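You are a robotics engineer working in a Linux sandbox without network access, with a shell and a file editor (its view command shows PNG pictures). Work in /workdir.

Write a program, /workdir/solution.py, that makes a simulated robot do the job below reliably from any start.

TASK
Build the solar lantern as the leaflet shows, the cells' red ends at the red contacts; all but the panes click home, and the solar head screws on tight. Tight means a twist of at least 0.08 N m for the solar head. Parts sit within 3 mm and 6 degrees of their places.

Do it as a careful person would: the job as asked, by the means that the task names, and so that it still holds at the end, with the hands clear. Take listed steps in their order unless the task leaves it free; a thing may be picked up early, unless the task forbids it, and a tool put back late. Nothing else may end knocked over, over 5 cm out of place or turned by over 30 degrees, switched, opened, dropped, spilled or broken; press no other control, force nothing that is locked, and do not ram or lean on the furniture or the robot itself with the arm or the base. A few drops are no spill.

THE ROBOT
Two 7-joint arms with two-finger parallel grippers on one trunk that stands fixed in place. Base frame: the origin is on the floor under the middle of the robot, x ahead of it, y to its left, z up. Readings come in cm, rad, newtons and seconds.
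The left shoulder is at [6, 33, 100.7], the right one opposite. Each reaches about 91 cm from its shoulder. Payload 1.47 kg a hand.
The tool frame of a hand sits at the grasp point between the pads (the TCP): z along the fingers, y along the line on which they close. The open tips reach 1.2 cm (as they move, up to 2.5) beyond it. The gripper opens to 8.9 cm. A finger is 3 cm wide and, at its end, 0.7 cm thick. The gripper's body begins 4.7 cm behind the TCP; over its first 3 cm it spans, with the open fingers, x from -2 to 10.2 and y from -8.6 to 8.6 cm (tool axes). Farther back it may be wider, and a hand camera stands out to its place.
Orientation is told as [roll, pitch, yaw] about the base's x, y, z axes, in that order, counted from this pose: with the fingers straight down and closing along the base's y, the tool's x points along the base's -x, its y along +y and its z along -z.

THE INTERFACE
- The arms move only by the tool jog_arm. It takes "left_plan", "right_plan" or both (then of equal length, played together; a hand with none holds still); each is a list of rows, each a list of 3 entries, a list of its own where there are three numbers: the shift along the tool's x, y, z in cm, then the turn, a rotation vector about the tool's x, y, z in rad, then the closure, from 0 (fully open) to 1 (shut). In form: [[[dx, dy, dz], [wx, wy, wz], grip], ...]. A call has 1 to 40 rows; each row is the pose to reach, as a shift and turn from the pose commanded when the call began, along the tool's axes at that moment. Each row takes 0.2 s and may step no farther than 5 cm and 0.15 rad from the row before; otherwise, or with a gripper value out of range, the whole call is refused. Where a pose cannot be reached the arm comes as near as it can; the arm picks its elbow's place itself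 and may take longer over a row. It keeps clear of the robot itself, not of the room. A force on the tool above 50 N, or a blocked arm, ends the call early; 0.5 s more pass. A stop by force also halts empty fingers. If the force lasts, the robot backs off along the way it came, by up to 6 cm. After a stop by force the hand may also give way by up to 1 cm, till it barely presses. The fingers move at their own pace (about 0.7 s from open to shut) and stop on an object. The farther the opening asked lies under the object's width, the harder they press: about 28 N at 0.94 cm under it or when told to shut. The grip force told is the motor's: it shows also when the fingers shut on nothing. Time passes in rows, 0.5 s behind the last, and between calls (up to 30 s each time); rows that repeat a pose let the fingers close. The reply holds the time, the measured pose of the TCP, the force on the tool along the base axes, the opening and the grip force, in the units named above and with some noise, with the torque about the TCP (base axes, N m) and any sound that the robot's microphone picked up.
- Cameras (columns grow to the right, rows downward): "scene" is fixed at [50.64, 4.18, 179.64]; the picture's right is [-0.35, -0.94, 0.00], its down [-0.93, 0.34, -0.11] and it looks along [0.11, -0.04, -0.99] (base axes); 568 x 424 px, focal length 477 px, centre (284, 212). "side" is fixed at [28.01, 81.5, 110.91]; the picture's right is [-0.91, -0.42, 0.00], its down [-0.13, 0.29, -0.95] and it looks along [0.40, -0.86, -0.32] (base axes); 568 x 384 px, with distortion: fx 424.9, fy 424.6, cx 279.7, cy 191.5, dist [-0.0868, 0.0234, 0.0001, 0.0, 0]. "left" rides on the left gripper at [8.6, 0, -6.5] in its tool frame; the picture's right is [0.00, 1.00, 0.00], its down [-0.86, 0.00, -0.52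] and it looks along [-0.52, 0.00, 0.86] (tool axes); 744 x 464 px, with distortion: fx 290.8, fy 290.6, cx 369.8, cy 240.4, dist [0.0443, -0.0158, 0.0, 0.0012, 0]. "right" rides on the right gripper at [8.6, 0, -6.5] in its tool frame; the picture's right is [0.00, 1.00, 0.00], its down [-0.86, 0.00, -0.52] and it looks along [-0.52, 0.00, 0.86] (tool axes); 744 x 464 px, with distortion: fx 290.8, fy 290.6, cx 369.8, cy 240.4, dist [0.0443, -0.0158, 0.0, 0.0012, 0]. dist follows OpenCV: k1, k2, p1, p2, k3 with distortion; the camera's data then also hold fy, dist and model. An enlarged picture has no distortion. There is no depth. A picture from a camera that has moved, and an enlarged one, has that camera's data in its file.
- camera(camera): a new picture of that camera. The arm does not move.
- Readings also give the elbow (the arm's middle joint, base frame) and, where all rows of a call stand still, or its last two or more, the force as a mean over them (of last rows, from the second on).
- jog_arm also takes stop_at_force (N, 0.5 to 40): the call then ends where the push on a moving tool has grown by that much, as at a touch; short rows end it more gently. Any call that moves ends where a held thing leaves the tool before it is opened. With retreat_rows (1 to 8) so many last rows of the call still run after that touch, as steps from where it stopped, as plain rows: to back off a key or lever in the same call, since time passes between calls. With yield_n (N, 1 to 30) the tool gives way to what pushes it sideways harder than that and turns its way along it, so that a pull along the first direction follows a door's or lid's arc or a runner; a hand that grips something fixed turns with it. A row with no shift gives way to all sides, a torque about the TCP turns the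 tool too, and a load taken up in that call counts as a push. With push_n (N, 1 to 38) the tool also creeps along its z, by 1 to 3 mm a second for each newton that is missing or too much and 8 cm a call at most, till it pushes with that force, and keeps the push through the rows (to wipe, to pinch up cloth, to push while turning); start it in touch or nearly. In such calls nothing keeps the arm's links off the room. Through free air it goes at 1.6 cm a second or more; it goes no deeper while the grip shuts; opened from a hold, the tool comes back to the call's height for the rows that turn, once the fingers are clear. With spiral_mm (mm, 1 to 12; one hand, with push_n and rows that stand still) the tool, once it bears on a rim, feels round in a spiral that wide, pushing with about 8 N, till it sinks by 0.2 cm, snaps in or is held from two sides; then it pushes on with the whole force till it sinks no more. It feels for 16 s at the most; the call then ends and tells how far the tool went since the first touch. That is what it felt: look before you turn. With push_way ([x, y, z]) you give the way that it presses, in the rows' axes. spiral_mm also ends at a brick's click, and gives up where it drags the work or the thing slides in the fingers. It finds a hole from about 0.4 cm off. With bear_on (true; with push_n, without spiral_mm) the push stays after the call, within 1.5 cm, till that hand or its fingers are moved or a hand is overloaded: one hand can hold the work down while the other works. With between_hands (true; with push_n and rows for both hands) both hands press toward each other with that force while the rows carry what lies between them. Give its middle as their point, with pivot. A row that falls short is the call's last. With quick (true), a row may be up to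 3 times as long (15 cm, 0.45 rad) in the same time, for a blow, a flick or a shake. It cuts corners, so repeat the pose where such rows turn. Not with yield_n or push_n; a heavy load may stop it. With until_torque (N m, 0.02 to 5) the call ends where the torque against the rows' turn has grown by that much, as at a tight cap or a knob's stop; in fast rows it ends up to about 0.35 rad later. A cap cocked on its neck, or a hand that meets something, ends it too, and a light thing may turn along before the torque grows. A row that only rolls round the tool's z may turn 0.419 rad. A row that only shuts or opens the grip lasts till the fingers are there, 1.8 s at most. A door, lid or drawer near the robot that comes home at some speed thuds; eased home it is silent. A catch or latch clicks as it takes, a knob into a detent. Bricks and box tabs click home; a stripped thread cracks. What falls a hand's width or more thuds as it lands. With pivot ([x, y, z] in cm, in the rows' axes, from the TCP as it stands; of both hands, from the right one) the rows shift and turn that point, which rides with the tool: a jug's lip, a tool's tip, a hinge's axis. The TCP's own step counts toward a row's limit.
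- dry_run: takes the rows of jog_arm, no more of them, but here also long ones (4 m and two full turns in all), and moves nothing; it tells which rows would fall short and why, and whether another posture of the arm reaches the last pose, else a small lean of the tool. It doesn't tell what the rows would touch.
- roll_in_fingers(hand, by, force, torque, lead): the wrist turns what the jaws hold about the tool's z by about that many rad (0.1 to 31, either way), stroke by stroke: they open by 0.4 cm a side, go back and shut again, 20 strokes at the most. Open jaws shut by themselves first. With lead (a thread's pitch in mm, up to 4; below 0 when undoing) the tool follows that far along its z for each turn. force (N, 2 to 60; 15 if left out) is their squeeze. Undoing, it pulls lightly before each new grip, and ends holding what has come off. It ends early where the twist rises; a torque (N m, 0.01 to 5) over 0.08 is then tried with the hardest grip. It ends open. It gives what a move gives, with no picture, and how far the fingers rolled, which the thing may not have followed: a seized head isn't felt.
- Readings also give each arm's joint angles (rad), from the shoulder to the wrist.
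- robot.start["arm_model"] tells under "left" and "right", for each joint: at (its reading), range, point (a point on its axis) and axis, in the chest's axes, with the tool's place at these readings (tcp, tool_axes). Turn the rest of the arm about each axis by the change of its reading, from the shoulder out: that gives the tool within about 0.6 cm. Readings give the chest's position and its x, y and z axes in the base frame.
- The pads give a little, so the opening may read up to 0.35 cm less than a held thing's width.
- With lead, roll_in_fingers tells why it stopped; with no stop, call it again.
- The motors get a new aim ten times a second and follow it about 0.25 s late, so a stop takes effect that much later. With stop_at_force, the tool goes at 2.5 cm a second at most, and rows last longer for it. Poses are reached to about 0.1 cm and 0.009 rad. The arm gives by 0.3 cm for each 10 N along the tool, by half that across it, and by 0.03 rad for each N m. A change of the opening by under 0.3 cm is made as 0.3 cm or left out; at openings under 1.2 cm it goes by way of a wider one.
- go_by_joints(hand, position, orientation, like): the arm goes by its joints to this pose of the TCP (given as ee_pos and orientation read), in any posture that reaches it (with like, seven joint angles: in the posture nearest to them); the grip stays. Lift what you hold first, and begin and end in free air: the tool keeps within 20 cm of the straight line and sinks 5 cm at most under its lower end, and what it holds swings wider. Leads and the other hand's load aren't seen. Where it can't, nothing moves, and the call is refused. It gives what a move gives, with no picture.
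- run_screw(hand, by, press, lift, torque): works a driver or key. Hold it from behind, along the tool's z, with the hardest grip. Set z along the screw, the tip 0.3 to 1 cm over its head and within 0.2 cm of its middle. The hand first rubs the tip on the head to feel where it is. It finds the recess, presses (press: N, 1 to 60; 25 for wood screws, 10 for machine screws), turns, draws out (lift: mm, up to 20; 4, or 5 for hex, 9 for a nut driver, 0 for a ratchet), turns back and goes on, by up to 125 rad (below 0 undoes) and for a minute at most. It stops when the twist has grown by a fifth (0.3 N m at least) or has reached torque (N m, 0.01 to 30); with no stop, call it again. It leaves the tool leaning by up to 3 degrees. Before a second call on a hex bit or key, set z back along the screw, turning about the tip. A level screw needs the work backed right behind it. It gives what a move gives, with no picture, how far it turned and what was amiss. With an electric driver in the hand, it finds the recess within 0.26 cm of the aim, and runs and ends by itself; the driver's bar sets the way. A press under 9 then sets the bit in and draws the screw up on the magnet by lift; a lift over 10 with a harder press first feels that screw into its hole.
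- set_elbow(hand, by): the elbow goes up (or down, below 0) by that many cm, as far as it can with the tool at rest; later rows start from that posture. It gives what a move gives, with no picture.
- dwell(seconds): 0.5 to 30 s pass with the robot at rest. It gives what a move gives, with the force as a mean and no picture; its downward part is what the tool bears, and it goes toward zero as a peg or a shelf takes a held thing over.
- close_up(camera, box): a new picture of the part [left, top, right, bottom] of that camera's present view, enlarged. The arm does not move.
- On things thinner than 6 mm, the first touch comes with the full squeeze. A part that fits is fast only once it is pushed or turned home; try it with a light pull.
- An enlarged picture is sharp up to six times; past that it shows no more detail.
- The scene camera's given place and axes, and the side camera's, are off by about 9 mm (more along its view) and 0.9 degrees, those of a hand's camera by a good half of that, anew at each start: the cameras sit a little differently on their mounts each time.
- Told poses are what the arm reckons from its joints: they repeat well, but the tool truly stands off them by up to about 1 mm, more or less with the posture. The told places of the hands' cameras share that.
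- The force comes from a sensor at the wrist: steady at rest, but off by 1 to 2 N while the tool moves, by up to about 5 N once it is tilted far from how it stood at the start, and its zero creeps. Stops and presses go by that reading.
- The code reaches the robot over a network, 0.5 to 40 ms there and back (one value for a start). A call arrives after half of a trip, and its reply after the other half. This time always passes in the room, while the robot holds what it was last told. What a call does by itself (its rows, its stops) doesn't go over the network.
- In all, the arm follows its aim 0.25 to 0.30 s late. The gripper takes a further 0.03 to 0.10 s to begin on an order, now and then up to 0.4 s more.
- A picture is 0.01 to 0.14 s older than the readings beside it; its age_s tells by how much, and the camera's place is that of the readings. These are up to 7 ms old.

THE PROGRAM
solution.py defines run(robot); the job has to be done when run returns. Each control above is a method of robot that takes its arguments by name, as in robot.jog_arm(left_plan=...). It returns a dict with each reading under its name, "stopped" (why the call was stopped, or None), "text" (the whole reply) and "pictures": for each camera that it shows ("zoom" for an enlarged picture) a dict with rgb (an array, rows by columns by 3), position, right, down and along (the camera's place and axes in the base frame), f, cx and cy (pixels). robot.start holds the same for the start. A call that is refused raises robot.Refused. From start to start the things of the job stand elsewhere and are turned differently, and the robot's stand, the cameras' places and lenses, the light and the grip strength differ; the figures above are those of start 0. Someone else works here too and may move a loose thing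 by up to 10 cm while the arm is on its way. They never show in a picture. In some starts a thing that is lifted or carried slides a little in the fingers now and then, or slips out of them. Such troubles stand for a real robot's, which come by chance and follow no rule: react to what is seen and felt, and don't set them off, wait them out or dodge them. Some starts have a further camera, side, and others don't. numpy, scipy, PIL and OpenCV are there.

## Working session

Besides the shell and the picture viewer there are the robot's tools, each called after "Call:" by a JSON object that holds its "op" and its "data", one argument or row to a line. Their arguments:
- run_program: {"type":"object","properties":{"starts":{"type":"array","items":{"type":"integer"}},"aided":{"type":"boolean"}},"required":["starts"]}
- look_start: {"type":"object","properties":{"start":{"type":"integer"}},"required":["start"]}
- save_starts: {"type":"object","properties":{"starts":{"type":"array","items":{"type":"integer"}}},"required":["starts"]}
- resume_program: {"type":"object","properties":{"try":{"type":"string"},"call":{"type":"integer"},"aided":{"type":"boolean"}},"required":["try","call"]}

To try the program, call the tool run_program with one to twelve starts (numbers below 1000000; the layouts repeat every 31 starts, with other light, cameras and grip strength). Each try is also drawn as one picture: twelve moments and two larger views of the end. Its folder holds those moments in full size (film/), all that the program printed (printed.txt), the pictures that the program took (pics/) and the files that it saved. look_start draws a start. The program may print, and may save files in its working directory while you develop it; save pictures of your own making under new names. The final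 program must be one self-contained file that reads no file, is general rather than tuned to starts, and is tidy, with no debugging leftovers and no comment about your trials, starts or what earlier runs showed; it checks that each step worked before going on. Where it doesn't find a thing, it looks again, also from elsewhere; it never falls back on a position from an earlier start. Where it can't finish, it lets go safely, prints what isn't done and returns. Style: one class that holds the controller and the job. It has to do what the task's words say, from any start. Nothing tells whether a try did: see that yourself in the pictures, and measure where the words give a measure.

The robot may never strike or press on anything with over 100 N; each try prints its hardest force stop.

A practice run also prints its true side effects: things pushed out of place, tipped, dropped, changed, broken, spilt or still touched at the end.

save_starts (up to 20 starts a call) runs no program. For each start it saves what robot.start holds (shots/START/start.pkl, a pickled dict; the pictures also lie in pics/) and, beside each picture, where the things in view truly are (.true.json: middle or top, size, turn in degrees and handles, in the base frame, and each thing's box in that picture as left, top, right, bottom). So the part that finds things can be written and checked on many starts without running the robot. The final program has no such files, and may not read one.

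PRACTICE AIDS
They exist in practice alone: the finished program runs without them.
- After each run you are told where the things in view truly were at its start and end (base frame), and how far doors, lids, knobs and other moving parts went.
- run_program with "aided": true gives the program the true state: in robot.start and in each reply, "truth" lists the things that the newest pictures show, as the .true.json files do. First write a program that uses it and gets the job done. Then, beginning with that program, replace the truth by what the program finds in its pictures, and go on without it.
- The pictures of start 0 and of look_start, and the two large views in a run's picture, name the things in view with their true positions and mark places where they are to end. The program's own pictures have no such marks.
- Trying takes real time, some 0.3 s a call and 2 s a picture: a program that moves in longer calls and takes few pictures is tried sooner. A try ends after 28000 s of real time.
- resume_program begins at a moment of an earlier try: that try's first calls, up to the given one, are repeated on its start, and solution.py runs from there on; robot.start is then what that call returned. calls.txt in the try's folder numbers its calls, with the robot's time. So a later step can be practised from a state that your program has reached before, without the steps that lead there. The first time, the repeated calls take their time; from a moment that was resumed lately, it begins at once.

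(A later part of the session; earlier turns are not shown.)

```bash
cd /workdir && cat src/c_control.py
```

```text
class Mishap(Exception):
    """A step did not go as planned."""


class LanternBuilder:
    """The controller of the two arms, and the job.

    A thing has a kind and a pose, a seat (its pose in the base) once it is built in, and a fixture while it stands in one.
    """

    def __init__(self, robot):
        self.robot = robot
        self.reply = robot.start
        self.closure = dict.fromkeys(HANDS, 0.0)
        self.mount_error = dict.fromkeys(HANDS, np.eye(4))
        self.reading_error = dict.fromkeys(HANDS, np.zeros(6))
        self.heard = ''
        self.table = 74.0
        self.front = None
        self.room = [cuboid((25, 110), (-70, 70), (0, self.table + 15))]
        self.things = []
        self.base = None
        self.load = None
        self.lost = None
        self.active = None

    # -------------------------------------------------------------- readings

    def call(self, control, **arguments):
        self.reply = {**self.reply, **getattr(self.robot, control)(**arguments)}
        self.heard += ''.join(line for line in self.reply['text'].splitlines() if line.startswith('heard'))
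        return self.reply

    def reading(self, hand, name):
        return np.array(self.reply[f'{hand}_{name}'], float)

    def told_tool(self, hand):
        pose = shift(*self.reading(hand, 'ee_pos'))
        pose[:3, :3] = Rotation.from_euler('xyz', self.reading(hand, 'orientation')).as_matrix()
        return pose @ DOWN

    def tool(self, hand):
        """The tool's pose, in agreement with where its camera was told to be in the last picture."""
        told, error = self.told_tool(hand), self.reading_error[hand]
        pose = turn(*error[3:]) @ told
        pose[:3, 3] = told[:3, 3] + error[:3]
        return pose

    def opening(self, hand):
        return round(float(self.reading(hand, 'grip_width')), 2)

    # -------------------------------------------------------------- kinematics

    def shoulder(self, hand):
        return np.add(self.robot.start['chest position'], self.robot.start['arm_model'][hand]['point'][0])

    def arm(self, hand, angles):
        """The tool's pose and the joints' points and axes at these joint angles."""
        model = self.robot.start['arm_model'][hand]
        rotation, origin = np.eye(3), np.array(self.robot.start['chest position'], float)
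        points, axes = np.array(model['point']), unit(np.array(model['axis']))
        for k, change in enumerate(angles - np.array(model['at'])):
            joint = cv2.Rodrigues(axes[k] * change)[0]
            moved = rotation @ (points[k] - joint @ points[k])
            points[k], axes[k] = rotation @ points[k] + origin, rotation @ axes[k]
            rotation, origin = rotation @ joint, origin + moved
        pose = shift(*(rotation @ model['tcp'] + origin))
        pose[:3, :3] = rotation @ np.array(model['tool_axes']).T
        return pose, points, axes

    def posture(self, hand, pose):
        """Joint angles for the pose with the elbow straight up, or None where the arm would be near a limit."""
        wrist = carry(pose, [0, 0, -24.7]) - self.shoulder(hand)
        if np.linalg.norm(wrist) > 73:
            return None
        angles = np.array([math.atan2(wrist[1], wrist[0]) * self.robot.start['arm_model'][hand]['axis'][0][2], 0.3, 0, 1.7, 0, 1.0, 0])
        at, _, axes = self.arm(hand, angles)
        angles[6] = heading(inverse(at) @ pose) * (axes[6] @ at[:3, 2])
        free = [0, 1, 3, 4, 5, 6]
        for _ in range(20):
            at, points, axes = self.arm(hand, angles)
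            error = np.r_[(pose[:3, 3] - at[:3, 3]) / 30, cv2.Rodrigues(pose[:3, :3] @ at[:3, :3].T)[0].ravel()]
            if np.abs(error).max() < 5e-4:
                angles[6] = wrap(angles[6])
                roomy = 0.62 < angles[3] < 2.9 and 0.2 < angles[5] < 2.7 and abs(angles[4]) < 2.0 and abs(angles[6]) < 2.9
                return angles if roomy else None
            jacobian = np.vstack([np.cross(axes, at[:3, 3] - points).T / 30, axes.T])[:, free]
            change = jacobian.T @ np.linalg.solve(jacobian @ jacobian.T + 1e-3 * np.eye(6), error)
            angles[free] += change * min(1.0, 0.5 / np.abs(change).max())
        return None

    def body(self, hand, angles, opening):
        """The tool's pose, and boxes round the hand, the forearm and the elbow."""
        pose, points, axes = self.arm(hand, angles)
        forearm, elbow = limb(points[5], points[3], axes[5], 11), limb(points[3], points[2], axes[3], 12.5)
        return pose, np.concatenate([pose @ hand_boxes(opening), [forearm, elbow]])

    def obstacles(self, hand, without=(), parked=True):
        """Boxes round the room, the things on the table and the other arm, be it parked or where it is."""
        other = OTHER[hand]
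        angles = self.posture(other, PARK[other]) if parked else self.reading(other, 'joint angles')
        return np.array([*self.room, *self.body(other, angles, WIDEST)[1], *self.boxes(without)])

    def boxes(self, without=()):
        return [thing.pose @ thing.kind.box for thing in self.things if not any(thing is other for other in without)]

    # -------------------------------------------------------------- motion

    def jog(self, hand, steps, **options):
        """Plays steps (shift and rotation vector in the tool's axes) as rows; gives the reason of a stop, if any."""
        rows = [[list(map(float, six[:3])), list(map(float, six[3:])), self.closure[hand]] for six in steps]
        return self.call('jog_arm', **{f'{hand}_plan': rows}, **options)['stopped']

    def glide(self, hand, goal, pace=3.0, **options):
        """Goes straight to the goal, by pace cm a row at most; gives the reason of a stop, if any."""
        change = six_of(inverse(self.tool(hand)) @ goal)
        count = min(math.ceil(max(np.linalg.norm(change[:3]) / pace, np.linalg.norm(change[3:]) / 0.1, 1e-6)), 39)
        return self.jog(hand, [change * share / count for share in np.r_[np.arange(count) + 0.5, count]], **options)

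    def move(self, hand, goal, pace=3.0):
        stopped = self.glide(hand, goal, pace)
        if stopped:
            raise Mishap(stopped)

    def rise(self, hand, height):
        self.move(hand, shift(z=height) @ self.tool(hand), 1.5)

    def swing(self, hand, pose, angles):
        """Goes to the pose by the joints."""
        try:
            stopped = self.call('go_by_joints', hand=hand, position=pose[:3, 3].tolist(), like=angles.tolist(),
                                orientation=Rotation.from_matrix((pose @ DOWN)[:3, :3]).as_euler('xyz').tolist())['stopped']
        except self.robot.Refused as refusal:
            stopped = str(refusal)
        if stopped:
            raise Mishap(stopped)

    def fingers(self, hand, opening):
        self.closure[hand] = float(np.clip(1 - opening / WIDEST, 0, 1))
        self.jog(hand, [np.zeros(6)] * 2)

    def route(self, hand, goal):
        """The lowest clear way to the goal: the poses and postures after rising and before sinking."""
        start, opening = self.tool(hand), self.opening(hand)
        load = self.load if hand == self.active else None
        carried = np.array([load.grip @ load.kind.box] if load else np.zeros((0, 4, 4)))
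        obstacles = self.obstacles(hand, [load], parked=False)

        def lifted(pose, height, pull):
            lift = max(0.0, self.table + height - bounds(pose @ np.concatenate([hand_boxes(opening), carried]))[0][:, 2].min())
            return shift(*unit((self.shoulder(hand) - pose[:3, 3])[:2]) * pull * lift, lift) @ pose

        def gap(angles):
            pose, boxes = self.body(hand, angles, opening)
            return clearance(np.concatenate([boxes, pose @ carried]), obstacles)

        def clear(first, last, margin):
            count = math.ceil(np.abs(last - first) @ (35, 35, 20, 20, 10, 12, 5) + 1e-6)
            ends = gap(first) - 0.25, gap(last) - 0.25
            return all(gap(first + (last - first) * k / count) > min(margin, ends[0] + 0.2 * k, ends[1] + 0.2 * (count - k))
                       for k in range(1, count))

        now, last = self.reading(hand, 'joint angles'), self.posture(hand, goal)
        for margin, height, pull in itertools.product((1.5, 0.5), np.arange(7.5, 36, 2.5), (0, 0.4, 0.8)) if last is not None else ():
            poses = [lifted(start, height, pull), lifted(goal, height, pull)]
            up, over = now if np.allclose(poses[0], start) else self.posture(hand, poses[0]), self.posture(hand, poses[1])
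            if (up is not None and over is not None and gap(over) > margin / 3 and gap(up) > min(margin / 3, gap(now) - 0.01 + (gap(now) < 0))
                    and clear(up, over, margin) and clear(now, up, 0) and clear(over, last, 0)):
                return poses, over
        raise Mishap('there is no clear way for the arm')

    def convey(self, hand, goal):
        """Takes the hand to the goal over whatever is in the way."""
        (up, over), angles = self.route(hand, goal)
        if np.linalg.norm((up - self.tool(hand))[:3, 3]) > 0.1:
            self.move(hand, up)
        self.swing(hand, over, angles)
        if np.linalg.norm((over - goal)[:3, 3]) > 0.1:
            stopped = self.glide(hand, goal, stop_at_force=8)
            if stopped:
                raise Mishap(stopped)

    def park(self, hand):
        if np.abs(self.tool(hand) - PARK[hand]).max() > 0.5:
            self.convey(hand, PARK[hand])

    def travel(self, hand, goal):
        """Parks the other hand, then takes this one to the goal."""
        self.park(OTHER[hand])
        self.active = hand
        self.convey(hand, goal)

    # -------------------------------------------------------------- pictures

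    def look(self, hand, points=None, margin=1.0):
        """A picture of the hand's camera, enlarged to the points with a margin in cm."""
        lens = self.robot.start['pictures'][hand]
        size = np.array(lens['rgb'].shape[1::-1], float)
        low, high = np.zeros(2), size
        if points is not None:
            local = carry(inverse(self.tool(hand) @ MOUNT @ self.mount_error[hand]), points)
            depth = np.maximum(local[:, 2:], 2.0)
            slopes = np.clip(np.vstack([(local[:, :2] - margin) / depth, (local[:, :2] + margin) / depth]), -1.3, 1.3)
            square = (slopes ** 2).sum(1, keepdims=True)
            pixels = slopes * (1 + lens['dist'][0] * square + lens['dist'][1] * square ** 2) * lens['f'] + (lens['cx'], lens['cy'])
            low, high = np.clip(pixels.min(0), 0, size), np.clip(pixels.max(0), 0, size)
            span = size * np.clip(((high - low) / size).max(), 1 / 6, 1)
            low = np.clip((low + high - span) / 2, 0, size - span)
            high = low + span
        picture = self.call('close_up', camera=hand, box=[round(v) for v in (*low, *high)])['pictures']['zoom']
        told = shift(*picture['position'])
        told[:3, :3] = Rotation.from_matrix(np.c_[picture['right'], picture['down'], picture['along']]).as_matrix()
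        tool, read = told @ inverse(MOUNT), self.told_tool(hand)
        self.reading_error[hand] = np.r_[tool[:3, 3] - read[:3, 3], six_of(tool @ inverse(read))[3:]]
        opening = self.load.width + 0.2 if self.load and hand == self.active else self.opening(hand)
        return make_view(picture, hand, told, self.mount_error[hand], opening, self.table)

    def viewpoint(self, hand, point, distance, ways, parked=True):
        """A pose from which the hand's camera points at the point from that far: the first of the ways (bearing,
        outward tilt and yaw of the tool) that is within reach and clear, or None."""
        obstacles = self.obstacles(hand, [self.load] if parked else [], parked)
        for bearing, tilt, yaw in ways:
            pose = turn(z=bearing) @ turn(y=-tilt) @ turn(z=yaw) @ DOWN
            pose[:3, 3] = point - carry(pose @ MOUNT, unit(np.array([0, -0.15, 1])) * distance)
            angles = self.posture(hand, pose)
            if angles is not None and clearance(self.body(hand, angles, WIDEST)[1], obstacles) > (1.5 if parked else 2.9):
                return pose
        return None

    def bearing(self, hand, point):
        return math.atan2(*(point - self.shoulder(hand))[1::-1])

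    def gaze(self, hand, point, distance, yaws):
        """Points the hand's camera at the point, with the tool as upright as the arm allows; tells whether it could."""
        pose = self.viewpoint(hand, point, distance, itertools.product([self.bearing(hand, point)], np.arange(0, 1.0, 0.15), yaws))
        if pose is not None:
            self.travel(hand, pose)
        return pose is not None

    def side_views(self):
        """The picture, if it can be had, that the free hand takes of the lantern and of the face of the pane over it."""
        hand, pane = OTHER[self.active], self.load
        point = pane.pose[:3, 3]
        bearings = [self.bearing(hand, point) + swing for swing in (0, 0.3, -0.3, 0.6, -0.6, 0.9, -0.9)]
        ways = [(bearing, tilt, 0) for bearing in bearings for tilt in (0.6, 0.45, 0.75) if abs(math.sin(bearing - heading(pane.pose))) > 0.55]
        if np.abs(self.tool(hand) - PARK[hand]).max() < 0.5:
            pose = self.viewpoint(hand, point, 36, ways, parked=False)
            if pose is None:
                return []
            self.convey(hand, pose)
        view = self.look(hand, self.outline(pane, self.base), 1.5)
        view.blockers.append(([planes_of(solid) for solid in finger_solids(pane.width, 0.15)], self.tool(self.active)))
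        return [view]
```

```bash
cd /workdir && cat src/d_see.py src/e_plan.py
```

```text
    # -------------------------------------------------------------- knowing where things are

    def add(self, kind, pose, fixture=None):
        self.things.append(SimpleNamespace(kind=kind, pose=pose, seat=None, fixture=fixture, grip=None, width=None))
        return self.things[-1]

    def lantern(self):
        return [thing for thing in self.things if thing.seat is not None]

    def carried_by(self, thing):
        """The thing and all that is built into it or stands in it."""
        if thing is self.base:
            return self.lantern()
        return [other for other in self.things if other is thing or other.fixture is thing]

    def update(self, thing, pose):
        change = pose @ inverse(thing.pose)
        for member in self.carried_by(thing):
            member.pose = change @ member.pose

    def blockers(self, around, without=()):
        """The solids of the things near a pose, which may hide it."""
        return [(thing.kind.model.solids, thing.pose) for thing in self.things
                if np.linalg.norm((thing.pose - around)[:2, 3]) < 22 and not any(thing is other for other in without)]

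    def find(self, views, kind, region, without=()):
        """The pose in the region at which the pictures show a thing of this kind best, or None."""
        taken = self.room + [box for box in self.boxes(without) if kind is not CELL or box[2, 2] < 0.01]
        lies = [resting(kind, rest) for rest in kind.rests]
        best, found = 0.85, None
        for lie in lies + [shift(z=0.5) @ lies[0]] * (kind is CELL):
            lie = shift(z=self.table) @ lie
            points, weights = probes(kind, lie)
            reach = max(0.8, np.ptp(carry(lie, kind.model.corners), axis=0)[:2].max() / 6)
            for pose in likely_poses(views, kind, lie, region, taken):
                frame = pose @ inverse(lie) @ shift(z=self.table)
                pose, support = refit(views, kind.model, pose, frame, [reach, reach, 0.01, 0.001, 0.001, 0.2], self.blockers(pose, without))
                colours = likeness(views, carry(pose @ inverse(lie), points), weights)
                self.note('    cand', kind.name, pose[:3, 3], support, colours)
                if support > 0.35 and support + colours > best:
                    best, found = support + colours, pose
        return found

    def overview(self, offset):
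        """Pictures of the table, two by each hand."""
        views = []
        for hand, side in zip(HANDS, (1, -1)):
            if self.load is None:
                self.fingers(hand, WIDEST)
            for x, tilt in ((48, 0.3), (66, 0.6)):
                with contextlib.suppress(Mishap):
                    self.travel(hand, shift(x - abs(offset) / 2, side * (21 - offset), self.table + 33) @ turn(y=-tilt) @ turn(z=PI) @ DOWN)
                    views.append(self.look(hand))
        return views

    def search(self, views, kind):
        """Finds a thing in the pictures of the table, taking more of them from elsewhere if need be."""
        for offset in (None, 12, -6):
            if offset is not None:
                views += self.overview(offset)
            pose = self.find(views[-4:], kind, WORKSPACE)
            if pose is not None:
                return self.add(kind, pose)
        raise Mishap(f'the {kind.name} is not to be seen')

    def survey(self):
        """Finds the base, calibrates the cameras on it, then finds the room's edges and all other things."""
        unknown = self.room
        views = self.overview(0)
        self.room = room_boxes(views, self.table)
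        self.base = self.search(views, BASE)
        self.base.seat = np.eye(4)
        self.room += unknown
        self.calibrate()
        for view in views:
            view.pose = view.told @ self.mount_error[view.hand]
        self.room = room_boxes(views, self.table)
        self.front = straight_edge(views, shift(22, 5, self.table), 38, 70)
        for kind in (ROOF, RACK, HOLDER):
            self.search(views, kind)
        for holder, kind, slots in SLOTS:
            fixture = next(thing for thing in self.things if thing.kind is holder)
            for slot in slots:
                self.add(kind, fixture.pose @ slot, fixture)
        cells = [self.search(views, CELL) for _ in range(2)]
        middle = np.mean([cell.pose[:3, 3] for cell in cells], axis=0)
        rest = self.add(REST, shift(*middle[:2], self.table) @ turn(z=heading(cells[0].pose, 2)))
        for cell in cells:
            cell.fixture = rest
        for kind in (COVER, HEAD, CANDLE):
            self.search(views, kind)

    def calibrate(self):
        """Looks at the base from several sides, and works out how the cameras sit and how high the table is."""
        sights = []
        for hand in HANDS[::-1]:
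            for yaw in (-0.7, -2.0, 2.0, 0.7):
                if self.gaze(hand, self.base.pose[:3, 3] + (0, 0, 2), 38, [yaw]):
                    view = self.look(hand, [self.base.pose[:3, 3] + (0, 0, 2)], 10)
                    pose, support = refit([view], BASE.model, self.base.pose, self.base.pose, [1.8, 1.8, 1.2, 0.03, 0.03, 0.08])
                    if not sights:
                        pose = toward_contacts(view, pose)
                        self.base.pose = self.base.pose @ turn(z=heading(inverse(self.base.pose) @ pose))
                        pose, support = refit([view], BASE.model, pose, pose, [0.5, 0.5, 0.5, 0.03, 0.03, 0.03])
                    if support > 0.5:
                        sights.append((hand, view.told, inverse(view.pose) @ pose))
        if min(sum(sight[0] == hand for sight in sights) for hand in HANDS) < 2:
            raise Mishap('the base is not seen well enough to calibrate the cameras')
        guess = shift(*self.base.pose[:2, 3], self.table) @ turn(z=heading(self.base.pose))

        def misfit(values):
            errors, base = dict(zip(HANDS, values[:12].reshape(2, 6))), guess @ step(values[12:])
            return np.concatenate([six_of(inverse(base) @ told @ step(errors[hand]) @ seen) / (0.04, 0.04, 0.05, 0.005, 0.005, 0.003)
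                                   for hand, told, seen in sights] +
                                  [error / (0.5, 0.5, 0.5, 0.01, 0.01, 0.01) for error in errors.values()] +
                                  [values[14:17] / (0.15, 0.002, 0.002)])

        values = optimize.least_squares(misfit, optimize.least_squares(misfit, np.zeros(18)).x, loss='soft_l1').x
        self.mount_error = dict(zip(HANDS, map(step, values[:12].reshape(2, 6))))
        self.base.pose = guess @ step(values[12:] * (1, 1, 1, 0, 0, 1))
        self.table = self.base.pose[2, 3]

    def fit(self, view, thing, spread):
        """The pose of a thing, with what is built into it or stands in it, near where it should be; None if it is not there."""
        members = self.carried_by(thing)
        model = assembled([(member.kind.model, inverse(thing.pose) @ member.pose) for member in members])
        centre = (thing.pose @ thing.kind.box)[:3, 3]
        frame = thing.pose if abs(thing.pose[2, 2]) > 0.9 else shift(*centre) @ turn(z=heading(thing.pose, 2))
        pose, support = refit([view], model, thing.pose, frame, spread, self.blockers(thing.pose, members))
        return pose if support > 0.45 else None

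    def confirm(self, view, thing, spread):
        """Updates a thing's pose from a picture; it counts as lost if it is not there."""
        pose = self.fit(view, thing, spread)
        if pose is None:
            self.lost = thing
            raise Mishap(f'the {thing.kind.name} is not where it was')
        self.update(thing, pose)

    def look_at_load(self, *others):
        hand, load = self.active, self.load
        self.update(load, self.tool(hand) @ load.grip)
        return self.look(hand, self.outline(load, *others), 1.2)

    def pinches(self, width):
        """Tells whether the opening fits a part of that width."""
        return -min(0.45, width / 2) < self.opening(self.active) - width < 0.25

    def confirm_load(self, views):
        """Fits the part in the hand, which may have slid between the pads or left them."""
        load, tool = self.load, self.tool(self.active)
        if not self.pinches(load.width):
            self.load, self.lost = None, load
            raise Mishap(f'the {load.kind.name} has left the hand')
        frame, blockers = tool @ shift(z=tip_depth(load.width) - 0.7), self.blockers(tool, self.carried_by(load))
        pose, support = refit(views, load.kind.model, tool @ load.grip, frame, [0.1, 0.08, 0.06, 0.01, 0.005, 0.02], blockers)
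        if load.kind is not PANE or len(views) > 1:
            slid, borne_out = refit(views, load.kind.model, tool @ load.grip, frame, [1.2, 0.08, 1.2, 0.015, 0.2, 0.03], blockers)
            pose = slid if borne_out > support + 0.06 else pose
        self.update(load, pose)
        load.grip = inverse(tool) @ pose

    def seek(self, hand, thing):
        """Finds a thing that is not where it should be: near there first, then all over the table."""
        point = np.r_[thing.pose[:2, 3], self.table]
        for attempt in range(5):
            views = self.overview(12 * (attempt - 3)) if attempt > 2 else []
            if attempt < 3 and self.gaze(hand, point, 36, [(PI, 2.2, -2.2), (1.2, 2.0, 0.6), (-1.2, -2.0, -0.6)][attempt]):
                views = [self.look(hand)]
            region = WORKSPACE if attempt > 2 else (point[:2] - 20, point[:2] + 20)
            pose = self.find(views, thing.kind, region, self.carried_by(thing)) if views else None
            self.note('seek', thing.kind.name, attempt, pose if pose is None else six_of(pose))
            if pose is not None:
                if thing.kind.turns and pose[2, 2] > 0.9:
                    pose = min((pose @ turn(z=2 * PI * k / thing.kind.turns) for k in range(thing.kind.turns)),
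                               key=lambda alike: np.abs(alike - thing.pose)[:3, :3].sum())
                thing.fixture = None
                self.update(thing, pose)
                return
        raise Mishap(f'the {thing.kind.name} is not to be seen')

    # -------------------------------------------------------------- planning

    def strain(self, hand, pose, rise, opening, obstacles):
        """How awkward it is to come straight down to a pose from that high; infinite where it is out of reach or blocked."""
        cost = 6 * math.acos(min(1.0, -pose[2, 2])) ** 2 + 0.01 * abs(pose[1, 3] - self.shoulder(hand)[1])
        for height in (0, rise):
            angles = self.posture(hand, shift(z=height) @ pose)
            if angles is None:
                return math.inf
            boxes = self.body(hand, angles, opening)[1]
            gap = clearance(boxes, obstacles)
            if gap < 0.12 or bounds(boxes)[0][:, 2].min() < self.table - 0.2:
                return math.inf
            cost += 0.6 * max(0, 1.2 - gap) + 2 * max(0, 0.9 - angles[3]) + 0.03 * angles[6] ** 2 + 2 * max(0, abs(angles[6]) - 2.6)
        return cost

    def plan(self, thing, pose, targets, seated):
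        """The easiest hand and grip that take a thing from a pose to one of the targets: its seats, or places on the table."""
        kind, best = thing.kind, None
        rise, tilt = (kind.lead, kind.tilt) if seated else (HOVER, 0.85)
        around_pick = {hand: self.obstacles(hand, [*self.carried_by(thing), thing.fixture if kind is CELL else None]) for hand in HANDS}
        passed = [other for other in self.lantern() if seated and other.kind.name in PASSED.get(kind.name, ())]
        around_target = {hand: self.obstacles(hand, self.carried_by(thing) + passed) for hand in HANDS}
        known = {}
        held = thing is self.load and pose is thing.pose
        choices = [(inverse(thing.grip), thing.width)] if held else sorted(grips(kind, pose, self.table), key=lambda each: (pose @ each[0])[2, 2])
        for (grip, width), hand in itertools.product(choices, [self.active] if held else HANDS):
            if best and 6 * math.acos(min(1.0, -(pose @ grip)[2, 2])) ** 2 > best.cost:
                break
            options = [target for target in targets if -(target @ grip)[2, 2] > math.cos(tilt + 0.06)]
            slack, first = (0, 0) if held else min(((slack, self.strain(hand, pose @ grip, HOVER, width + slack, around_pick[hand]) + 0.6 / slack)
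                                for slack in (1.4, 0.7) if options), key=lambda each: each[1], default=(0, math.inf))
            for target in options if first < (best.cost if best else math.inf) else ():
                key = hand, ((target @ grip).round(1) + 0.0).tobytes()
                if key not in known:
                    known[key] = self.strain(hand, target @ grip, rise, width + RELEASE, around_target[hand])
                cost = first + known[key] + 0.1 * (hand != self.active)
                if cost < (best.cost if best else math.inf):
                    best = SimpleNamespace(cost=cost, thing=thing, hand=hand, grip=grip, width=width, slack=slack, target=target)
        return best

    def seats(self, kind, seat):
        """The poses, all alike to look at, in which a part fills its seat."""
        count = 1 if kind is CELL else kind.turns or 16
        return [self.base.pose @ seat @ turn(z=2 * PI * k / count) for k in range(count)]

    def table_spots(self):
        """A grid of spots on the table, how far each is from the front edge, and how far from each shoulder."""
        spots = np.mgrid[30:80:1.0, -32:46:1.0].reshape(2, -1).T
        inland = (spots - self.front[:2, 3]) @ self.front[:2, 0]
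        return spots, inland, {hand: np.linalg.norm(spots - self.shoulder(hand)[:2], axis=1) for hand in HANDS}

    def building_site(self):
        """Poses for the base that both arms reach from above, and the small parts that lie in the way there."""
        small = [thing for thing in self.things if thing.kind in (COVER, CANDLE, HEAD) and thing.seat is None]
        fixed = np.array(self.room + self.boxes([*small, *self.lantern()]))
        tall = [box for box in fixed if bounds(box)[1][2] > self.table + 8]
        spots, inland, reach = self.table_spots()
        away = np.linalg.norm(spots - self.base.pose[:2, 3], axis=1)
        awkward = np.maximum(reach['right'] - 60, 0) + np.maximum(reach['left'] - 65, 0)
        if awkward[away.argmin()] < 2:
            return [], []
        cost = (awkward + 0.03 * away + 0.25 * np.maximum(14 - inland, 0) + 0.25 * np.maximum(14 - distance_from(tall, spots), 0) +
                sum(1.5 * (distance_from([thing.pose @ thing.kind.box], spots) < 8.5) for thing in small))
        yaw = heading(self.base.pose)
        for k in np.argsort(np.where(inland > 8.5, cost, np.inf))[:600]:
            poses = [shift(*spots[k], self.table) @ turn(z=yaw - wrap(yaw, PI / 2) + n * PI / 2) for n in range(4)]
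            outline = poses[0][None] @ BASE.box
            if clearance(outline, fixed) > 1.2:
                return poses, [thing for thing in small if clearance(outline, thing.pose[None] @ thing.kind.box) < 1.2]
        return [], []

    def free_places(self, thing, keep_clear=()):
        """Lists of poses in which a thing may be laid aside, one list for each spot, the roomiest and handiest first."""
        lie = resting(thing.kind, thing.kind.rests[0])
        radius = np.linalg.norm(carry(lie, thing.kind.model.corners)[:, :2], axis=1).max()
        boxes = [*self.room, *self.boxes([thing]), *keep_clear]
        spots, inland, reach = self.table_spots()
        gap = distance_from(boxes, spots) - radius
        tall = distance_from([box for box in boxes if bounds(box)[1][2] > self.table + 8], spots)
        cost = (0.03 * np.linalg.norm(spots - thing.pose[:2, 3], axis=1) + 0.5 * np.maximum(3 - gap, 0) + 0.2 * np.maximum(13 - tall, 0) +
                0.2 * np.maximum(radius + 4 - inland, 0) + 0.3 * np.maximum(np.minimum(*reach.values()) - 62, 0))
        cost[(gap < 0.8) | (inland < radius + 1.5)] = np.inf
        for _ in range(25):
            k = cost.argmin()
            if cost[k] == np.inf:
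                return
            cost[np.linalg.norm(spots - spots[k], axis=1) < 4] = np.inf
            yield [shift(*spots[k], self.table) @ turn(z=n * PI / 4) @ lie for n in range(8)]

    def detour(self, thing, seats=None, keep_clear=()):
        """A plan that lays a thing aside; with seats, so that it can go into one of them from there."""
        for poses in self.free_places(thing, keep_clear):
            if seats is not None:
                onward = [(plan.cost, n) for n, pose in enumerate(poses) if (plan := self.plan(thing, pose, seats, True))]
                poses = [poses[n] for cost, n in onward if cost < min(onward)[0] + 1]
            elif thing.kind is CANDLE:
                poses = [pose for pose in poses if pose[0, 2] < -0.5]
            plan = self.plan(thing, thing.pose, poses, False)
            if plan:
                return plan
        raise Mishap(f'the {thing.kind.name} lies so that it cannot be taken to its place')
```

```bash
cd /workdir && cat src/f_job.py dev/xlib.py dev/full.py; cat ev.sh lg.sh; ls dev runs
```

```text
    # -------------------------------------------------------------- handling

    def outline(self, *things):
        return np.vstack([carry(thing.pose @ thing.kind.box, CUBE) for thing in things])

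    def pick(self, plan):
        hand, thing = plan.hand, plan.thing
        if thing is self.load:
            return
        expected = thing.pose
        self.fingers(hand, plan.width + plan.slack)
        self.travel(hand, shift(z=HOVER) @ thing.pose @ plan.grip)
        subject = thing.fixture if thing.fixture and thing.kind is PANE else thing
        lean = 0.05 if subject.kind is POST else 0.002
        self.confirm(self.look(hand, self.outline(subject), 1.5), subject, [0.8, 0.8, 0.04, lean, lean, 0.15])
        if np.linalg.norm((thing.pose - expected)[:3, 3]) > 1.2:
            raise Mishap(f'the {thing.kind.name} has been moved')
        goal = thing.pose @ plan.grip
        self.move(hand, shift(z=HOVER - 0.8) @ goal)
        if thing.kind is CELL and thing.fixture:
            self.glide(hand, shift(z=0.5) @ goal, 0.5, stop_at_force=5)
            self.glide(hand, shift(z=-0.4) @ goal, 0.12, stop_at_force=2.5)
        else:
            self.glide(hand, goal, 0.5, stop_at_force=5)
        if self.tool(hand)[2, 3] > goal[2, 3] + 0.3:
            raise Mishap(f'the fingers met something over the {thing.kind.name}')
        self.fingers(hand, 0)
        if not self.pinches(plan.width):
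            self.fingers(hand, max(plan.width + plan.slack, self.opening(hand) + RELEASE))
            raise Mishap(f'the {thing.kind.name} is not between the pads')
        missed = six_of(inverse(self.tool(hand)) @ goal) * (1, 0, 1, 0, 1, 0)
        self.load, thing.grip, thing.width, thing.fixture = thing, step(missed) @ inverse(plan.grip), plan.width, None
        self.rise(hand, HOVER)

    def let_go(self, hand):
        thing = self.load
        self.update(thing, self.tool(hand) @ thing.grip)
        self.fingers(hand, thing.width + RELEASE)
        self.load = None
        tips = bounds(self.tool(hand) @ hand_boxes(thing.width))[0][:, 2].min()
        self.rise(hand, max(HOVER, self.outline(thing)[:, 2].max() + 1 - tips))

    def set_down(self, plan):
        hand, thing = plan.hand, plan.thing
        self.travel(hand, shift(z=HOVER) @ plan.target @ inverse(thing.grip))
        self.confirm_load([self.look_at_load()])
        goal = plan.target @ inverse(thing.grip)
        self.move(hand, shift(z=1.5) @ goal)
        self.glide(hand, shift(z=-0.4) @ goal, 0.2, stop_at_force=3)
        self.let_go(hand)
        self.update(thing, plan.target)
        self.confirm(self.look(hand, self.outline(thing), 1.5), thing, [0.8, 0.8, 0.1, 0.005, 0.005, 0.15])

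    def align(self, hand, seat):
        """Brings the part right over its seat, by pictures that show both; gives the tool's pose with the part seated."""
        thing = self.load
        for _ in range(4):
            views = [self.look_at_load(self.base)]
            self.confirm(views[0], self.base, NUDGED)
            for view in self.side_views() if thing.kind is PANE else ():
                seen = self.fit(view, self.base, [0.4, 0.4, 0.4, 0.004, 0.004, 0.004])
                if seen is not None:
                    view.pose = self.base.pose @ inverse(seen) @ view.pose
                    views.append(view)
            self.confirm_load(views)
            target = self.base.pose @ seat
            if not thing.kind.turns:
                target = target @ turn(z=heading(inverse(target) @ thing.pose))
            goal = target @ inverse(thing.grip)
            error = six_of(inverse(shift(z=thing.kind.lead) @ target) @ thing.pose)
            self.note(f'align {thing.kind.name}', error)
            if np.linalg.norm((target - thing.pose)[:2, 3]) < 0.08 and np.linalg.norm(error[3:]) < 0.02:
                break
            self.move(hand, shift(z=thing.kind.lead) @ goal)
        return goal

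    def press(self, hand, force, **options):
        down = self.tool(hand)[2, :3] * -1
        return self.jog(hand, [np.zeros(6)] * 6, push_n=force, push_way=down.tolist(), **options)

    def lower(self, hand, goal, feel):
        """Lowers the part till it bears, feeling round for the way in if asked; tells whether it has entered its seat."""
        kind = self.load.kind
        self.glide(hand, shift(z=goal[2, 3] - 0.2 - self.tool(hand)[2, 3]) @ self.tool(hand), 0.3, stop_at_force=4)
        self.note(f'touch {kind.name}', (self.tool(hand) - goal)[:3, 3])
        if feel and self.tool(hand)[2, 3] > goal[2, 3] + kind.snap + 0.25:
            self.press(hand, 8, spiral_mm=3)
            self.note(f'spiral {kind.name}', (self.tool(hand) - goal)[:3, 3])
        return self.tool(hand)[2, 3] < goal[2, 3] + kind.snap + 0.25

    def click_home(self, hand):
        """Pushes ever harder till the part is heard to click; tells whether it did."""
        for force in (12, 20, 30):
            if 'snap' not in self.heard:
                self.press(hand, force)
                self.note('press', force, self.tool(hand)[:3, 3], self.heard)
        return 'snap' in self.heard

    def screw_tight(self, hand):
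        """Turns the head on till the twist is well over what counts as tight; tells whether it got there."""
        for _ in range(3):
            reply = self.call('roll_in_fingers', hand=hand, by=20, lead=4, torque=0.15, force=30)
            self.closure[hand] = 1 - self.opening(hand) / WIDEST
            if 'rose to the torque' in reply['text']:
                return True
        return False

    def insert(self, plan):
        hand, thing, kind = plan.hand, plan.thing, plan.thing.kind
        seat = inverse(self.base.pose) @ plan.target
        self.travel(hand, shift(z=kind.lead) @ plan.target @ inverse(thing.grip))
        for attempt in range(4):
            goal = self.align(hand, seat)
            self.heard = ''
            if self.lower(hand, goal, kind is CELL or attempt > 0 and kind is not PANE):
                if kind is PANE or (self.screw_tight if kind is HEAD else self.click_home)(hand):
                    break
            self.rise(hand, goal[2, 3] + kind.lead - self.tool(hand)[2, 3])
        else:
            raise Mishap(f'the {kind.name} does not go in')
        self.let_go(hand)
        view = self.look(hand, self.outline(thing, self.base), 0.8)
        with contextlib.suppress(Mishap):
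            self.confirm(view, self.base, NUDGED)
        thing.pose = self.base.pose @ seat
        seen = self.fit(view, thing, [0.3, 0.3, 0.4, 0.02, 0.02, 0.03])
        self.note(f'placed {kind.name}', seen is not None and six_of(inverse(self.base.pose @ seat) @ seen))
        thing.seat, thing.pose = seat, self.base.pose @ seat

    # -------------------------------------------------------------- the job

    def carry_out(self, plan):
        self.pick(plan)
        self.set_down(plan)

    def prepare_site(self):
        if self.load and self.load is not self.base:
            self.carry_out(self.detour(self.load))
        poses, in_the_way = self.building_site()
        for thing in in_the_way:
            self.carry_out(self.detour(thing, keep_clear=[poses[0] @ BASE.box]))
        if poses:
            plan = self.plan(self.base, self.base.pose, poses, False)
            if plan is None:
                raise Mishap('the base is out of reach')
            self.carry_out(plan)

    def fit_part(self, kind, seat):
        loose = [self.load] if self.load else [thing for thing in self.things if thing.kind is kind and thing.seat is None]
        loose.sort(key=lambda thing: -thing.pose[1, 3])
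        seats = self.seats(kind, seat)
        plan = next((plan for thing in loose if (plan := self.plan(thing, thing.pose, seats, True))), None)
        if plan is None:
            self.carry_out(self.detour(loose[0], seats))
            plan = self.plan(loose[0], loose[0].pose, seats, True)
        if plan is None:
            raise Mishap(f'the {kind.name} cannot be taken to its place')
        self.pick(plan)
        self.insert(plan)

    def recover(self):
        """After a mishap: lifts the hand clear, sees whether it still holds its part, and finds what has gone astray."""
        hand = self.active
        if hand:
            self.rise(hand, 3)
        if self.load:
            with contextlib.suppress(Mishap):
                self.confirm_load([self.look_at_load()])
        if self.lost:
            self.seek(hand, self.lost)
            self.lost = None

    def persist(self, action, *arguments):
        """Does a step of the job, recovering from mishaps and beginning it anew a few times."""
        for attempt in range(ATTEMPTS):
            try:
                if attempt:
                    self.recover()
                return action(*arguments)
            except Mishap as mishap:
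                self.note('MISHAP', self.reply['clock'], mishap)
                if attempt == ATTEMPTS - 1:
                    raise

    def note(self, *a): pass

    def build(self):
        self.survey()
        self.persist(self.prepare_site)
        for kind, seats in STEPS:
            for seat in sorted(seats, key=lambda seat: -(self.base.pose @ seat)[0, 3]):
                self.persist(self.fit_part, kind, seat)
        self.park(self.active)

import pickle, time, traceback, io
np.set_printoptions(precision=2, suppress=True, linewidth=220)
LOG = io.StringIO()
def log(*a): print(*[round(float(x), 2) if isinstance(x, (float, np.floating)) else x for x in a], file=LOG)
_refit = refit
def refit(views, model, pose, frame, spread, blockers=()):
    p, q = _refit(views, model, pose, frame, spread, blockers)
    if X.who:
        log('      fit', X.who, [v.n for v in views], six_of(inverse(frame) @ p @ inverse(pose) @ frame), q)
        for v in views: FITS.append((v.n, X.who, p, q))
    return p, q
FITS = []
class X(LanternBuilder):
    who = None
    def __init__(s, robot):
        super().__init__(robot); s.truth = robot.start.get('truth'); s.views = []; s.n = 0
    def call(s, control, **a):
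        s.n += 1
        r = super().call(control, **a)
        if r.get('truth'): s.truth = r['truth']
        if control != 'close_up':
            h = a.get('hand') or ('left' if 'left_plan' in a else 'right')
            extra = [l.replace('the force on the tool changed by as much as was asked; the commanded pose now lies on the row\'s line, as far along as the tool got','touch')[:300] for l in r['text'].splitlines() if not l.startswith(('clock', 'left_', 'right_', 'chest', 'left joints', 'right joints'))]
            log('   ', s.n, f"{r['clock']:.0f}s", control[:4], h[0], np.array(r[h + '_ee_pos']), 'F', np.array(r[h + '_ft_force']).round(1), 'w', r[h + '_grip_width'], 'j3', r[h + '_joint angles'][2], {k: v for k, v in a.items() if 'plan' not in k and k not in ('position', 'like', 'orientation', 'hand', 'push_way')} or '', extra or '')
        else: s.rgb = r['pictures']['zoom']['rgb']
        return r
    def look(s, hand, pts=None, margin=1.):
        v = super().look(hand, pts, margin); v.n = len(s.views)
        s.views.append(dict(tag=f'c{s.n}', hand=hand, told=v.told, pose=v.pose, focal=v.focal, centre=v.centre, jpg=cv2.imencode('.jpg', s.rgb, [1, 96])[1], opening=s.opening(hand), truth=s.truth, things=s.world()['things']))
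        return v
    def note(s, *a): log(' ', *a)
    def world(s): return dict(room=s.room, front=s.front, things=[(t.kind.name, t.pose, next((k for k, o in enumerate(s.things) if o is t.fixture), None)) for t in s.things])
    def fit(s, view, thing, *a, **k): X.who = thing.kind.name; return super().fit(view, thing, *a, **k)
    def find(s, *a, **k): X.who = None; return super().find(*a, **k)
    def confirm_load(s, *a, **k): X.who = s.load.kind.name; return super().confirm_load(*a, **k)
    def survey(s):
        super().survey(); pickle.dump(s.world(), open('world.pkl', 'wb'))
        log('SURVEY', s.table, *[six_of(e) * [1, 1, 1, 100, 100, 100] for e in s.mount_error.values()], [(t.kind.name, t.pose[:2, 3]) for t in s.things if t.fixture is None])
    def pick(s, plan):
        log('PICK', plan.thing.kind.name, plan.hand, 'call', s.n, plan.thing.pose[:3, 3], '->', plan.target[:3, 3], 'cost', plan.cost); return super().pick(plan)
    def dump(s):
        pickle.dump(s.views, open('views.pkl', 'wb')); pickle.dump(FITS, open('fits.pkl', 'wb')); open('log.txt', 'w').write(LOG.getvalue())
def run(robot):
    s = X(robot)
    try: job(s)
    except Exception as e: log(traceback.format_exc()); print('EXC', repr(e)[:150])
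    finally: s.dump()
def job(s): s.build()
#!/bin/bash
# ev.sh RUN: events of all starts of a batch
for d in /workdir/runs/$(printf %03d $1)_start*; do echo "== ${d##*start}"; awk '/^PICK/{p=$2" "$3} /MISHAP|seek /{print "  ["p"]" substr($0,1,100)} /spiral [a-z]* \[/{s=s" "$2} /^  touch/{t++} END{print "  touches",t,"spirals",s}' $d/log.txt | uniq | head -${N:-12}; done
#!/bin/bash
# lg.sh RUN START [pattern]
d=$(ls -d /workdir/runs/$(printf %03d $1)_start$2)
grep -v "^    " $d/log.txt | cut -c1-${W:-200}
dev:
col.py
e1.py
e2.py
e3.py
e4.py
e5.py
e6.py
e7.py
e8.py
e9.py
f1.py
f2.py
f3.py
fake.py
fk.sh
full.py
g1.py
g2.py
g3.py
g4.py
g5.py
g6.py
kin0.py
layouts.py
lib0.py
m1.py
m2.py
m3.py
m4.py
mbase.py
meas.py
mfing.py
mont.py
mparts.py
ov.py
rep.py
show.py
surv.py
vis.py
worlds
xlib.py

runs:
003_start0
004_start0
005_start8
006_start8
007_start8
008_start12
009_start12
010_start12
011_start31
011_start32
011_start33
011_start34
011_start35
011_start36
011_start37
011_start38
011_start39
011_start40
011_start41
011_start42
012_start34
012_start37
012_start40
013_start34
013_start37
014_start37
015_start37
016_start37
017_start34
017_start37
018_start34
018_start37
019_start34
019_start37
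020_start32
020_start34
020_start37
021_start43
021_start44
021_start45
021_start46
021_start47
021_start48
021_start49
021_start50
021_start51
021_start52
```

```bash
cd /workdir && cat dev/vis.py dev/g4.py dev/show.py dev/ov.py dev/fake.py dev/fk.sh dev/rep.py dev/surv.py; ls runs/021_start45 runs/021_start43; cat runs/021_start45/printed.txt | tail -5; tail -3 runs/021_start45/calls.txt
```

```text
import sys, glob, json, pickle
sys.path.insert(0,'/workdir/dev')
import os
for f in sorted(glob.glob('/workdir/src/[ab]_*.py')): exec(compile(open(f).read(), f, 'exec'))
from meas import load
np.set_printoptions(precision=3,suppress=True,linewidth=180)
def mkview(p, fix=np.eye(4)):
    T=np.eye(4); U,_,V=np.linalg.svd(np.c_[p['right'],p['down'],p['along']]); T[:3,:3]=U@V; T[:3,3]=p['position']
    return SimpleNamespace(told=T,pose=T@fix,focal=p['f'],centre=np.array([p['cx'],p['cy']]),rgb=p['rgb'],image=cv2.GaussianBlur(p['rgb'].astype(np.float32),(0,0),0.7),blockers=[])
def overlay(view, items, up=2, gamma=0.6, blockers=()):
    im=np.clip(255*(view.rgb[...,::-1]/255.)**gamma,0,255).astype(np.uint8)
    im=cv2.resize(im,None,fx=up,fy=up,interpolation=cv2.INTER_CUBIC)
    for model,pose in items:
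        e=seen_edges(view,model,pose,[*blockers,*view.blockers])
        if not len(e): continue
        err,merit,_,_=edge_errors(view,e,pose,0.02)
        for (u,v),m in zip(project(view,carry(pose,e[:,:3]))[0],merit):
            cv2.circle(im,(int(((u+.5)*up-.5)*16),int(((v+.5)*up-.5)*16)),14 if up>1 else 8,(0,255,0) if m>0.3 else (0,0,255),-1,cv2.LINE_AA,4)
    return im
def ptri(obs):
    """obs: (view, pose, u, v) -> point in model axes"""
    A=np.zeros((3,3)); b=np.zeros(3)
    for v,T,x,y in obs:
        C=inverse(T)@v.pose; d=C[:3,:3]@np.r_[(np.array([x,y])-v.centre)/v.focal,1]; d/=np.linalg.norm(d); M=np.eye(3)-np.outer(d,d); A+=M; b+=M@C[:3,3]
    return np.linalg.solve(A,b)
def pplane(v,T,x,y,axis,val):
    C=inverse(T)@v.pose; d=C[:3,:3]@np.r_[(np.array([x,y])-v.centre)/v.focal,1]
    return C[:3,3]+d*(val-C[axis,3])/d[axis]
def score(M,views,poses,tol):
    s=0
    for v,T in zip(views,poses):
        e=seen_edges(v,M,T,v.blockers)
        if len(e): s+=(edge_errors(v,e,T,tol)[1]-0.25).sum()
    return s
def dims(make,par,views,poses,names=None,steps=(0.06,0.03,0.015),refit=None):
    for st in steps:
        for n in names or par:
            c={}
            def f(k):
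                if k not in c:
                    try: c[k]=score(make(**{**par,n:par[n]+k*st}),views,poses,max(st,0.015))
                    except Exception as e: c[k]=-1e9
                return c[k]
            k=0
            for it in range(5):
                b=max((k,k-1,k+1),key=f)
                if b==k: break
                k=b
            par[n]=round(par[n]+k*st,3)
        M=make(**par)
        if refit is not None: poses[:]=[fine_fit([v],M,T,T,refit)[0] for v,T in zip(views,poses)]
        print(par)
    return par
_a=0.5434
MOUNT=np.eye(4); MOUNT[:3,:3]=np.array([[0,1,0],[-np.cos(_a),0,-np.sin(_a)],[-np.sin(_a),0,np.cos(_a)]]).T; MOUNT[:3,3]=8.64,0,-6.5
def undist(p):
    if 'dist' not in p: return p
    K=np.array([[p['f'],0,p['cx']],[0,p['fy'],p['cy']],[0,0,1]]); K2=K.copy(); K2[1,1]=p['f']
    q=dict(p); q['rgb']=cv2.undistort(p['rgb'],K,np.array(p['dist']),None,K2); return q
FIX8={'right':step([0.4631,0.0354,-0.2959,0.0026,0.0012,-0.0028]),'left':step([0.1685,-0.1362,0.8025,-0.0014,0.0063,0.002])}
def views(run):
    run=str(run); d=sorted(glob.glob(f'/workdir/runs/{int(run.split("_")[0]):03d}_'+('start'+run.split('_')[1] if '_' in run else '*')))[0]; out=[]
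    for v in pickle.load(open(d+'/views.pkl','rb')):
        v=SimpleNamespace(**v)
        if hasattr(v,'jpg'): v.rgb=cv2.imdecode(v.jpg,1)
        v.image=cv2.GaussianBlur(v.rgb.astype(np.float32),(0,0),0.7)
        v.blockers=[([planes_of(s) for s in finger_solids(v.opening,0.08)],v.told@inverse(MOUNT))]; out.append(v)
    return out
def true(v,name): return [shift(*t['centre'][:2], t['foot_top_z'][0]) @ turn(z=np.radians(t['yaw'])) for t in v.truth if t['name'] == name]
import mont
def prep(v, table=74.):
    m=np.ones(v.image.shape[:2],np.uint8); tool=v.told@inverse(MOUNT)
    for s in finger_solids(v.opening,0.2): cv2.fillConvexPoly(m,cv2.convexHull(project(v,carry(tool,s))[0].round().astype(np.int32)),0)
    v.open=m>0; v.colours=colour_layers(v,table); return v
from ov import *
V=[prep(v) for v in views(sys.argv[1])[:4]]
room=room_boxes(V,74.); print([r[:3,3] for r in room])
kind=BASE; lie=shift(z=74)@resting(kind,UPRIGHT); points,weights=probes(kind,lie)
for pose in likely_poses(V,kind,lie,WORKSPACE,room):
    frame=pose@inverse(lie)@shift(z=74)
    p,q=refit(V,kind.model,pose,frame,[2.1,2.1,.01,.001,.001,.2]); print(six_of(pose),six_of(p),q,likeness(V,carry(p@inverse(lie),points),weights),[round(refit([v],kind.model,pose,frame,[2.1,2.1,1,.02,.02,.2])[1],2) for v in V])
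from vis import *
def show(V,ids,cols=2,gamma=.7,scale=1.):
    ims=[]
    for i in ids:
        im=np.clip(255*(V[i].rgb[...,::-1]/255.)**gamma,0,255).astype(np.uint8).copy()
        cv2.putText(im,f'{i} {V[i].tag}',(4,16),0,0.5,(0,255,255),1); ims.append(im)
    mont.mont(ims,'/workdir/view/m.png',cols,scale=scale)
if __name__=='__main__':
    show(views(sys.argv[1]),[int(a) for a in sys.argv[2:]])
from vis import *
KINDS={k.name:k for k in (BASE,CELL,COVER,CANDLE,POST,PANE,ROOF,HEAD,REST,HOLDER,RACK)}
def ov(run,ids,cols=2,up=1,which=None,gamma=.7):
    V=views(run); d=sorted(glob.glob(f'/workdir/runs/{int(run.split("_")[0]):03d}_start'+run.split('_')[1]))[0]; F=pickle.load(open(d+'/fits.pkl','rb')); ims=[]
    for i in ids:
        items=[(KINDS[w].model,p) for n,w,p,q in F if n==i and w]
        base=[p for n,w,p,q in F if n==i and w=='base']
        if base:
            b0=V[i].things[0][1]
            items+=[(KINDS[n].model,base[-1]@inverse(b0)@p) for n,p,f in V[i].things[1:] if np.linalg.norm((p-b0)[:2,3])<7 and n=='post' and p[2,3]<b0[2,3]+2.2]
        im=overlay(V[i],items,up=up,gamma=gamma); cv2.putText(im,f'{i} {V[i].tag}',(4,16),0,0.5,(0,255,255),1); ims.append(im)
    mont.mont(ims,'/workdir/view/m.png',cols)
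if __name__=='__main__': ov(sys.argv[1],[int(a) for a in sys.argv[2:]])
"""kinematic planner test on the true layouts"""
import sys, glob, pickle, time, traceback
sys.path.insert(0,'/workdir/dev')
exec(compile(''.join(open(f).read() for f in sorted(glob.glob('/workdir/src/[a-y]_*.py'))),'all','exec'))
np.set_printoptions(precision=2,suppress=True,linewidth=200)
class R:
    class Refused(Exception): pass
class F(LanternBuilder):
    def __init__(s,start):
        r=R(); r.start=start; super().__init__(r); s.q={h:np.array(start[h+'_joint angles']) for h in HANDS}; s.w=dict.fromkeys(HANDS,WIDEST); s.log=[]
    def reading(s,h,n): return s.q[h]
    def tool(s,h): return s.arm(h,s.q[h])[0]
    def opening(s,h): return round(s.w[h],2)
    def fingers(s,h,w): s.w[h]=w
    def glide(s,h,g,*a,**k):
        q=s.posture(h,g)
        if q is None: raise Mishap('glide unreachable')
        s.q[h]=q
    def swing(s,h,p,q): s.q[h]=q
    def pick(s,p):
        s.fingers(p.hand,p.width+p.slack); s.travel(p.hand,shift(z=HOVER)@p.thing.pose@p.grip); s.w[p.hand]=p.width
        s.load,p.thing.grip,p.thing.fixture=p.thing,inverse(p.grip),None
        t=lambda T: math.acos(min(1,-(T@p.grip)[2,2]))
        s.log.append(f"{p.thing.kind.name[-4:]}{p.hand[0].upper()}"+(f"{t(p.thing.pose):.1f}/{t(p.target):.1f}" if t(p.thing.pose)+t(p.target)>.05 else '')+(f"[{p.cost:.1f}]" if p.cost>2.5 else ''))
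    def set_down(s,p):
        s.travel(p.hand,shift(z=HOVER)@p.target@p.grip); s.update(p.thing,p.target); s.load=None; s.log[-1]+=f">({p.target[0,3]:.0f},{p.target[1,3]:.0f})"
    def insert(s,p):
        s.travel(p.hand,shift(z=p.thing.kind.lead)@p.target@p.grip); s.glide(p.hand,p.target@p.grip); s.let_go(p); p.thing.pose=p.target; p.thing.seat=inverse(s.base.pose)@p.target
    def survey(s):
        D=s.data; s.active='right'; s.park(); s.look=lambda *a:None; s.overview(0); s.room=s.room+D['room']
        s.log.append('cal___'+''.join(str(int(s.gaze(h,D['things'][0][1][:3,3]+(0,0,2),38,[y]))) for h in HANDS[::-1] for y in (-0.7,-2.0,2.0,0.7)))
        D=s.data; s.room=D['room']; s.front=D['front']; K={k.name:k for k in (BASE,CELL,COVER,CANDLE,POST,PANE,ROOF,HEAD,REST,HOLDER,RACK)}
        for n,p,f in D['things']: s.add(K[n],p)
        for t,(n,p,f) in zip(s.things,D['things']): t.fixture=None if f is None else s.things[f]
        s.base=s.things[0]; s.base.seat=np.eye(4)
if __name__=='__main__':
    st=pickle.load(open('/workdir/shots/0/start.pkl','rb'))
    for n in sys.argv[1:]:
        f=F(st); f.data=pickle.load(open(f'/workdir/dev/worlds/{n}.pkl','rb')); t0=time.time()
        try: f.build(); e=''
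        except Mishap as m: e='FAIL '+str(m)
        print(n,f"({f.data['things'][0][1][0,3]:.0f},{f.data['things'][0][1][1,3]:.0f})",*[l for l in f.log if len(l)>5],e,f'{time.time()-t0:.0f}s',flush=True)
#!/bin/bash
cd /workdir; A=(); B=(); i=0; for n in "$@"; do if (( i++ % 2 )); then B+=($n); else A+=($n); fi; done
python3 dev/fake.py "${A[@]}" > /tmp/a.txt 2>&1 & python3 dev/fake.py "${B[@]}" > /tmp/b.txt 2>&1; wait; sort -n /tmp/a.txt /tmp/b.txt
def rep(p,a,b):
    p='/workdir/'+p; s=open(p).read(); assert s.count(a)==1,(p,a,s.count(a)); open(p,'w').write(s.replace(a,b))
def fn(p,name,new):
    """replace a method or function"""
    import re
    p='/workdir/'+p; s=open(p).read()
    m=re.search(r'^( *)def '+name+r'\(.*?(?=^\1(?:def |# ---|@)|^(?:def |class |# ---|@)|\Z)',s,re.S|re.M); assert m,name
    tail=m.group(0)[len(m.group(0).rstrip('\n')):]
    open(p,'w').write(s[:m.start()]+(new.strip('\n')+tail if new.strip() else '')+s[m.end():])
def job(s): s.survey()
runs/021_start43:
calls.txt
film
film.png
fits.pkl
log.txt
pics
printed.txt
solution.py
views.pkl
world.pkl

runs/021_start45:
calls.txt
film
film.png
pics
printed.txt
solution.py
27 44.5 s close_up
28 47.1 s go_by_joints
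29 47.1 s close_up
```

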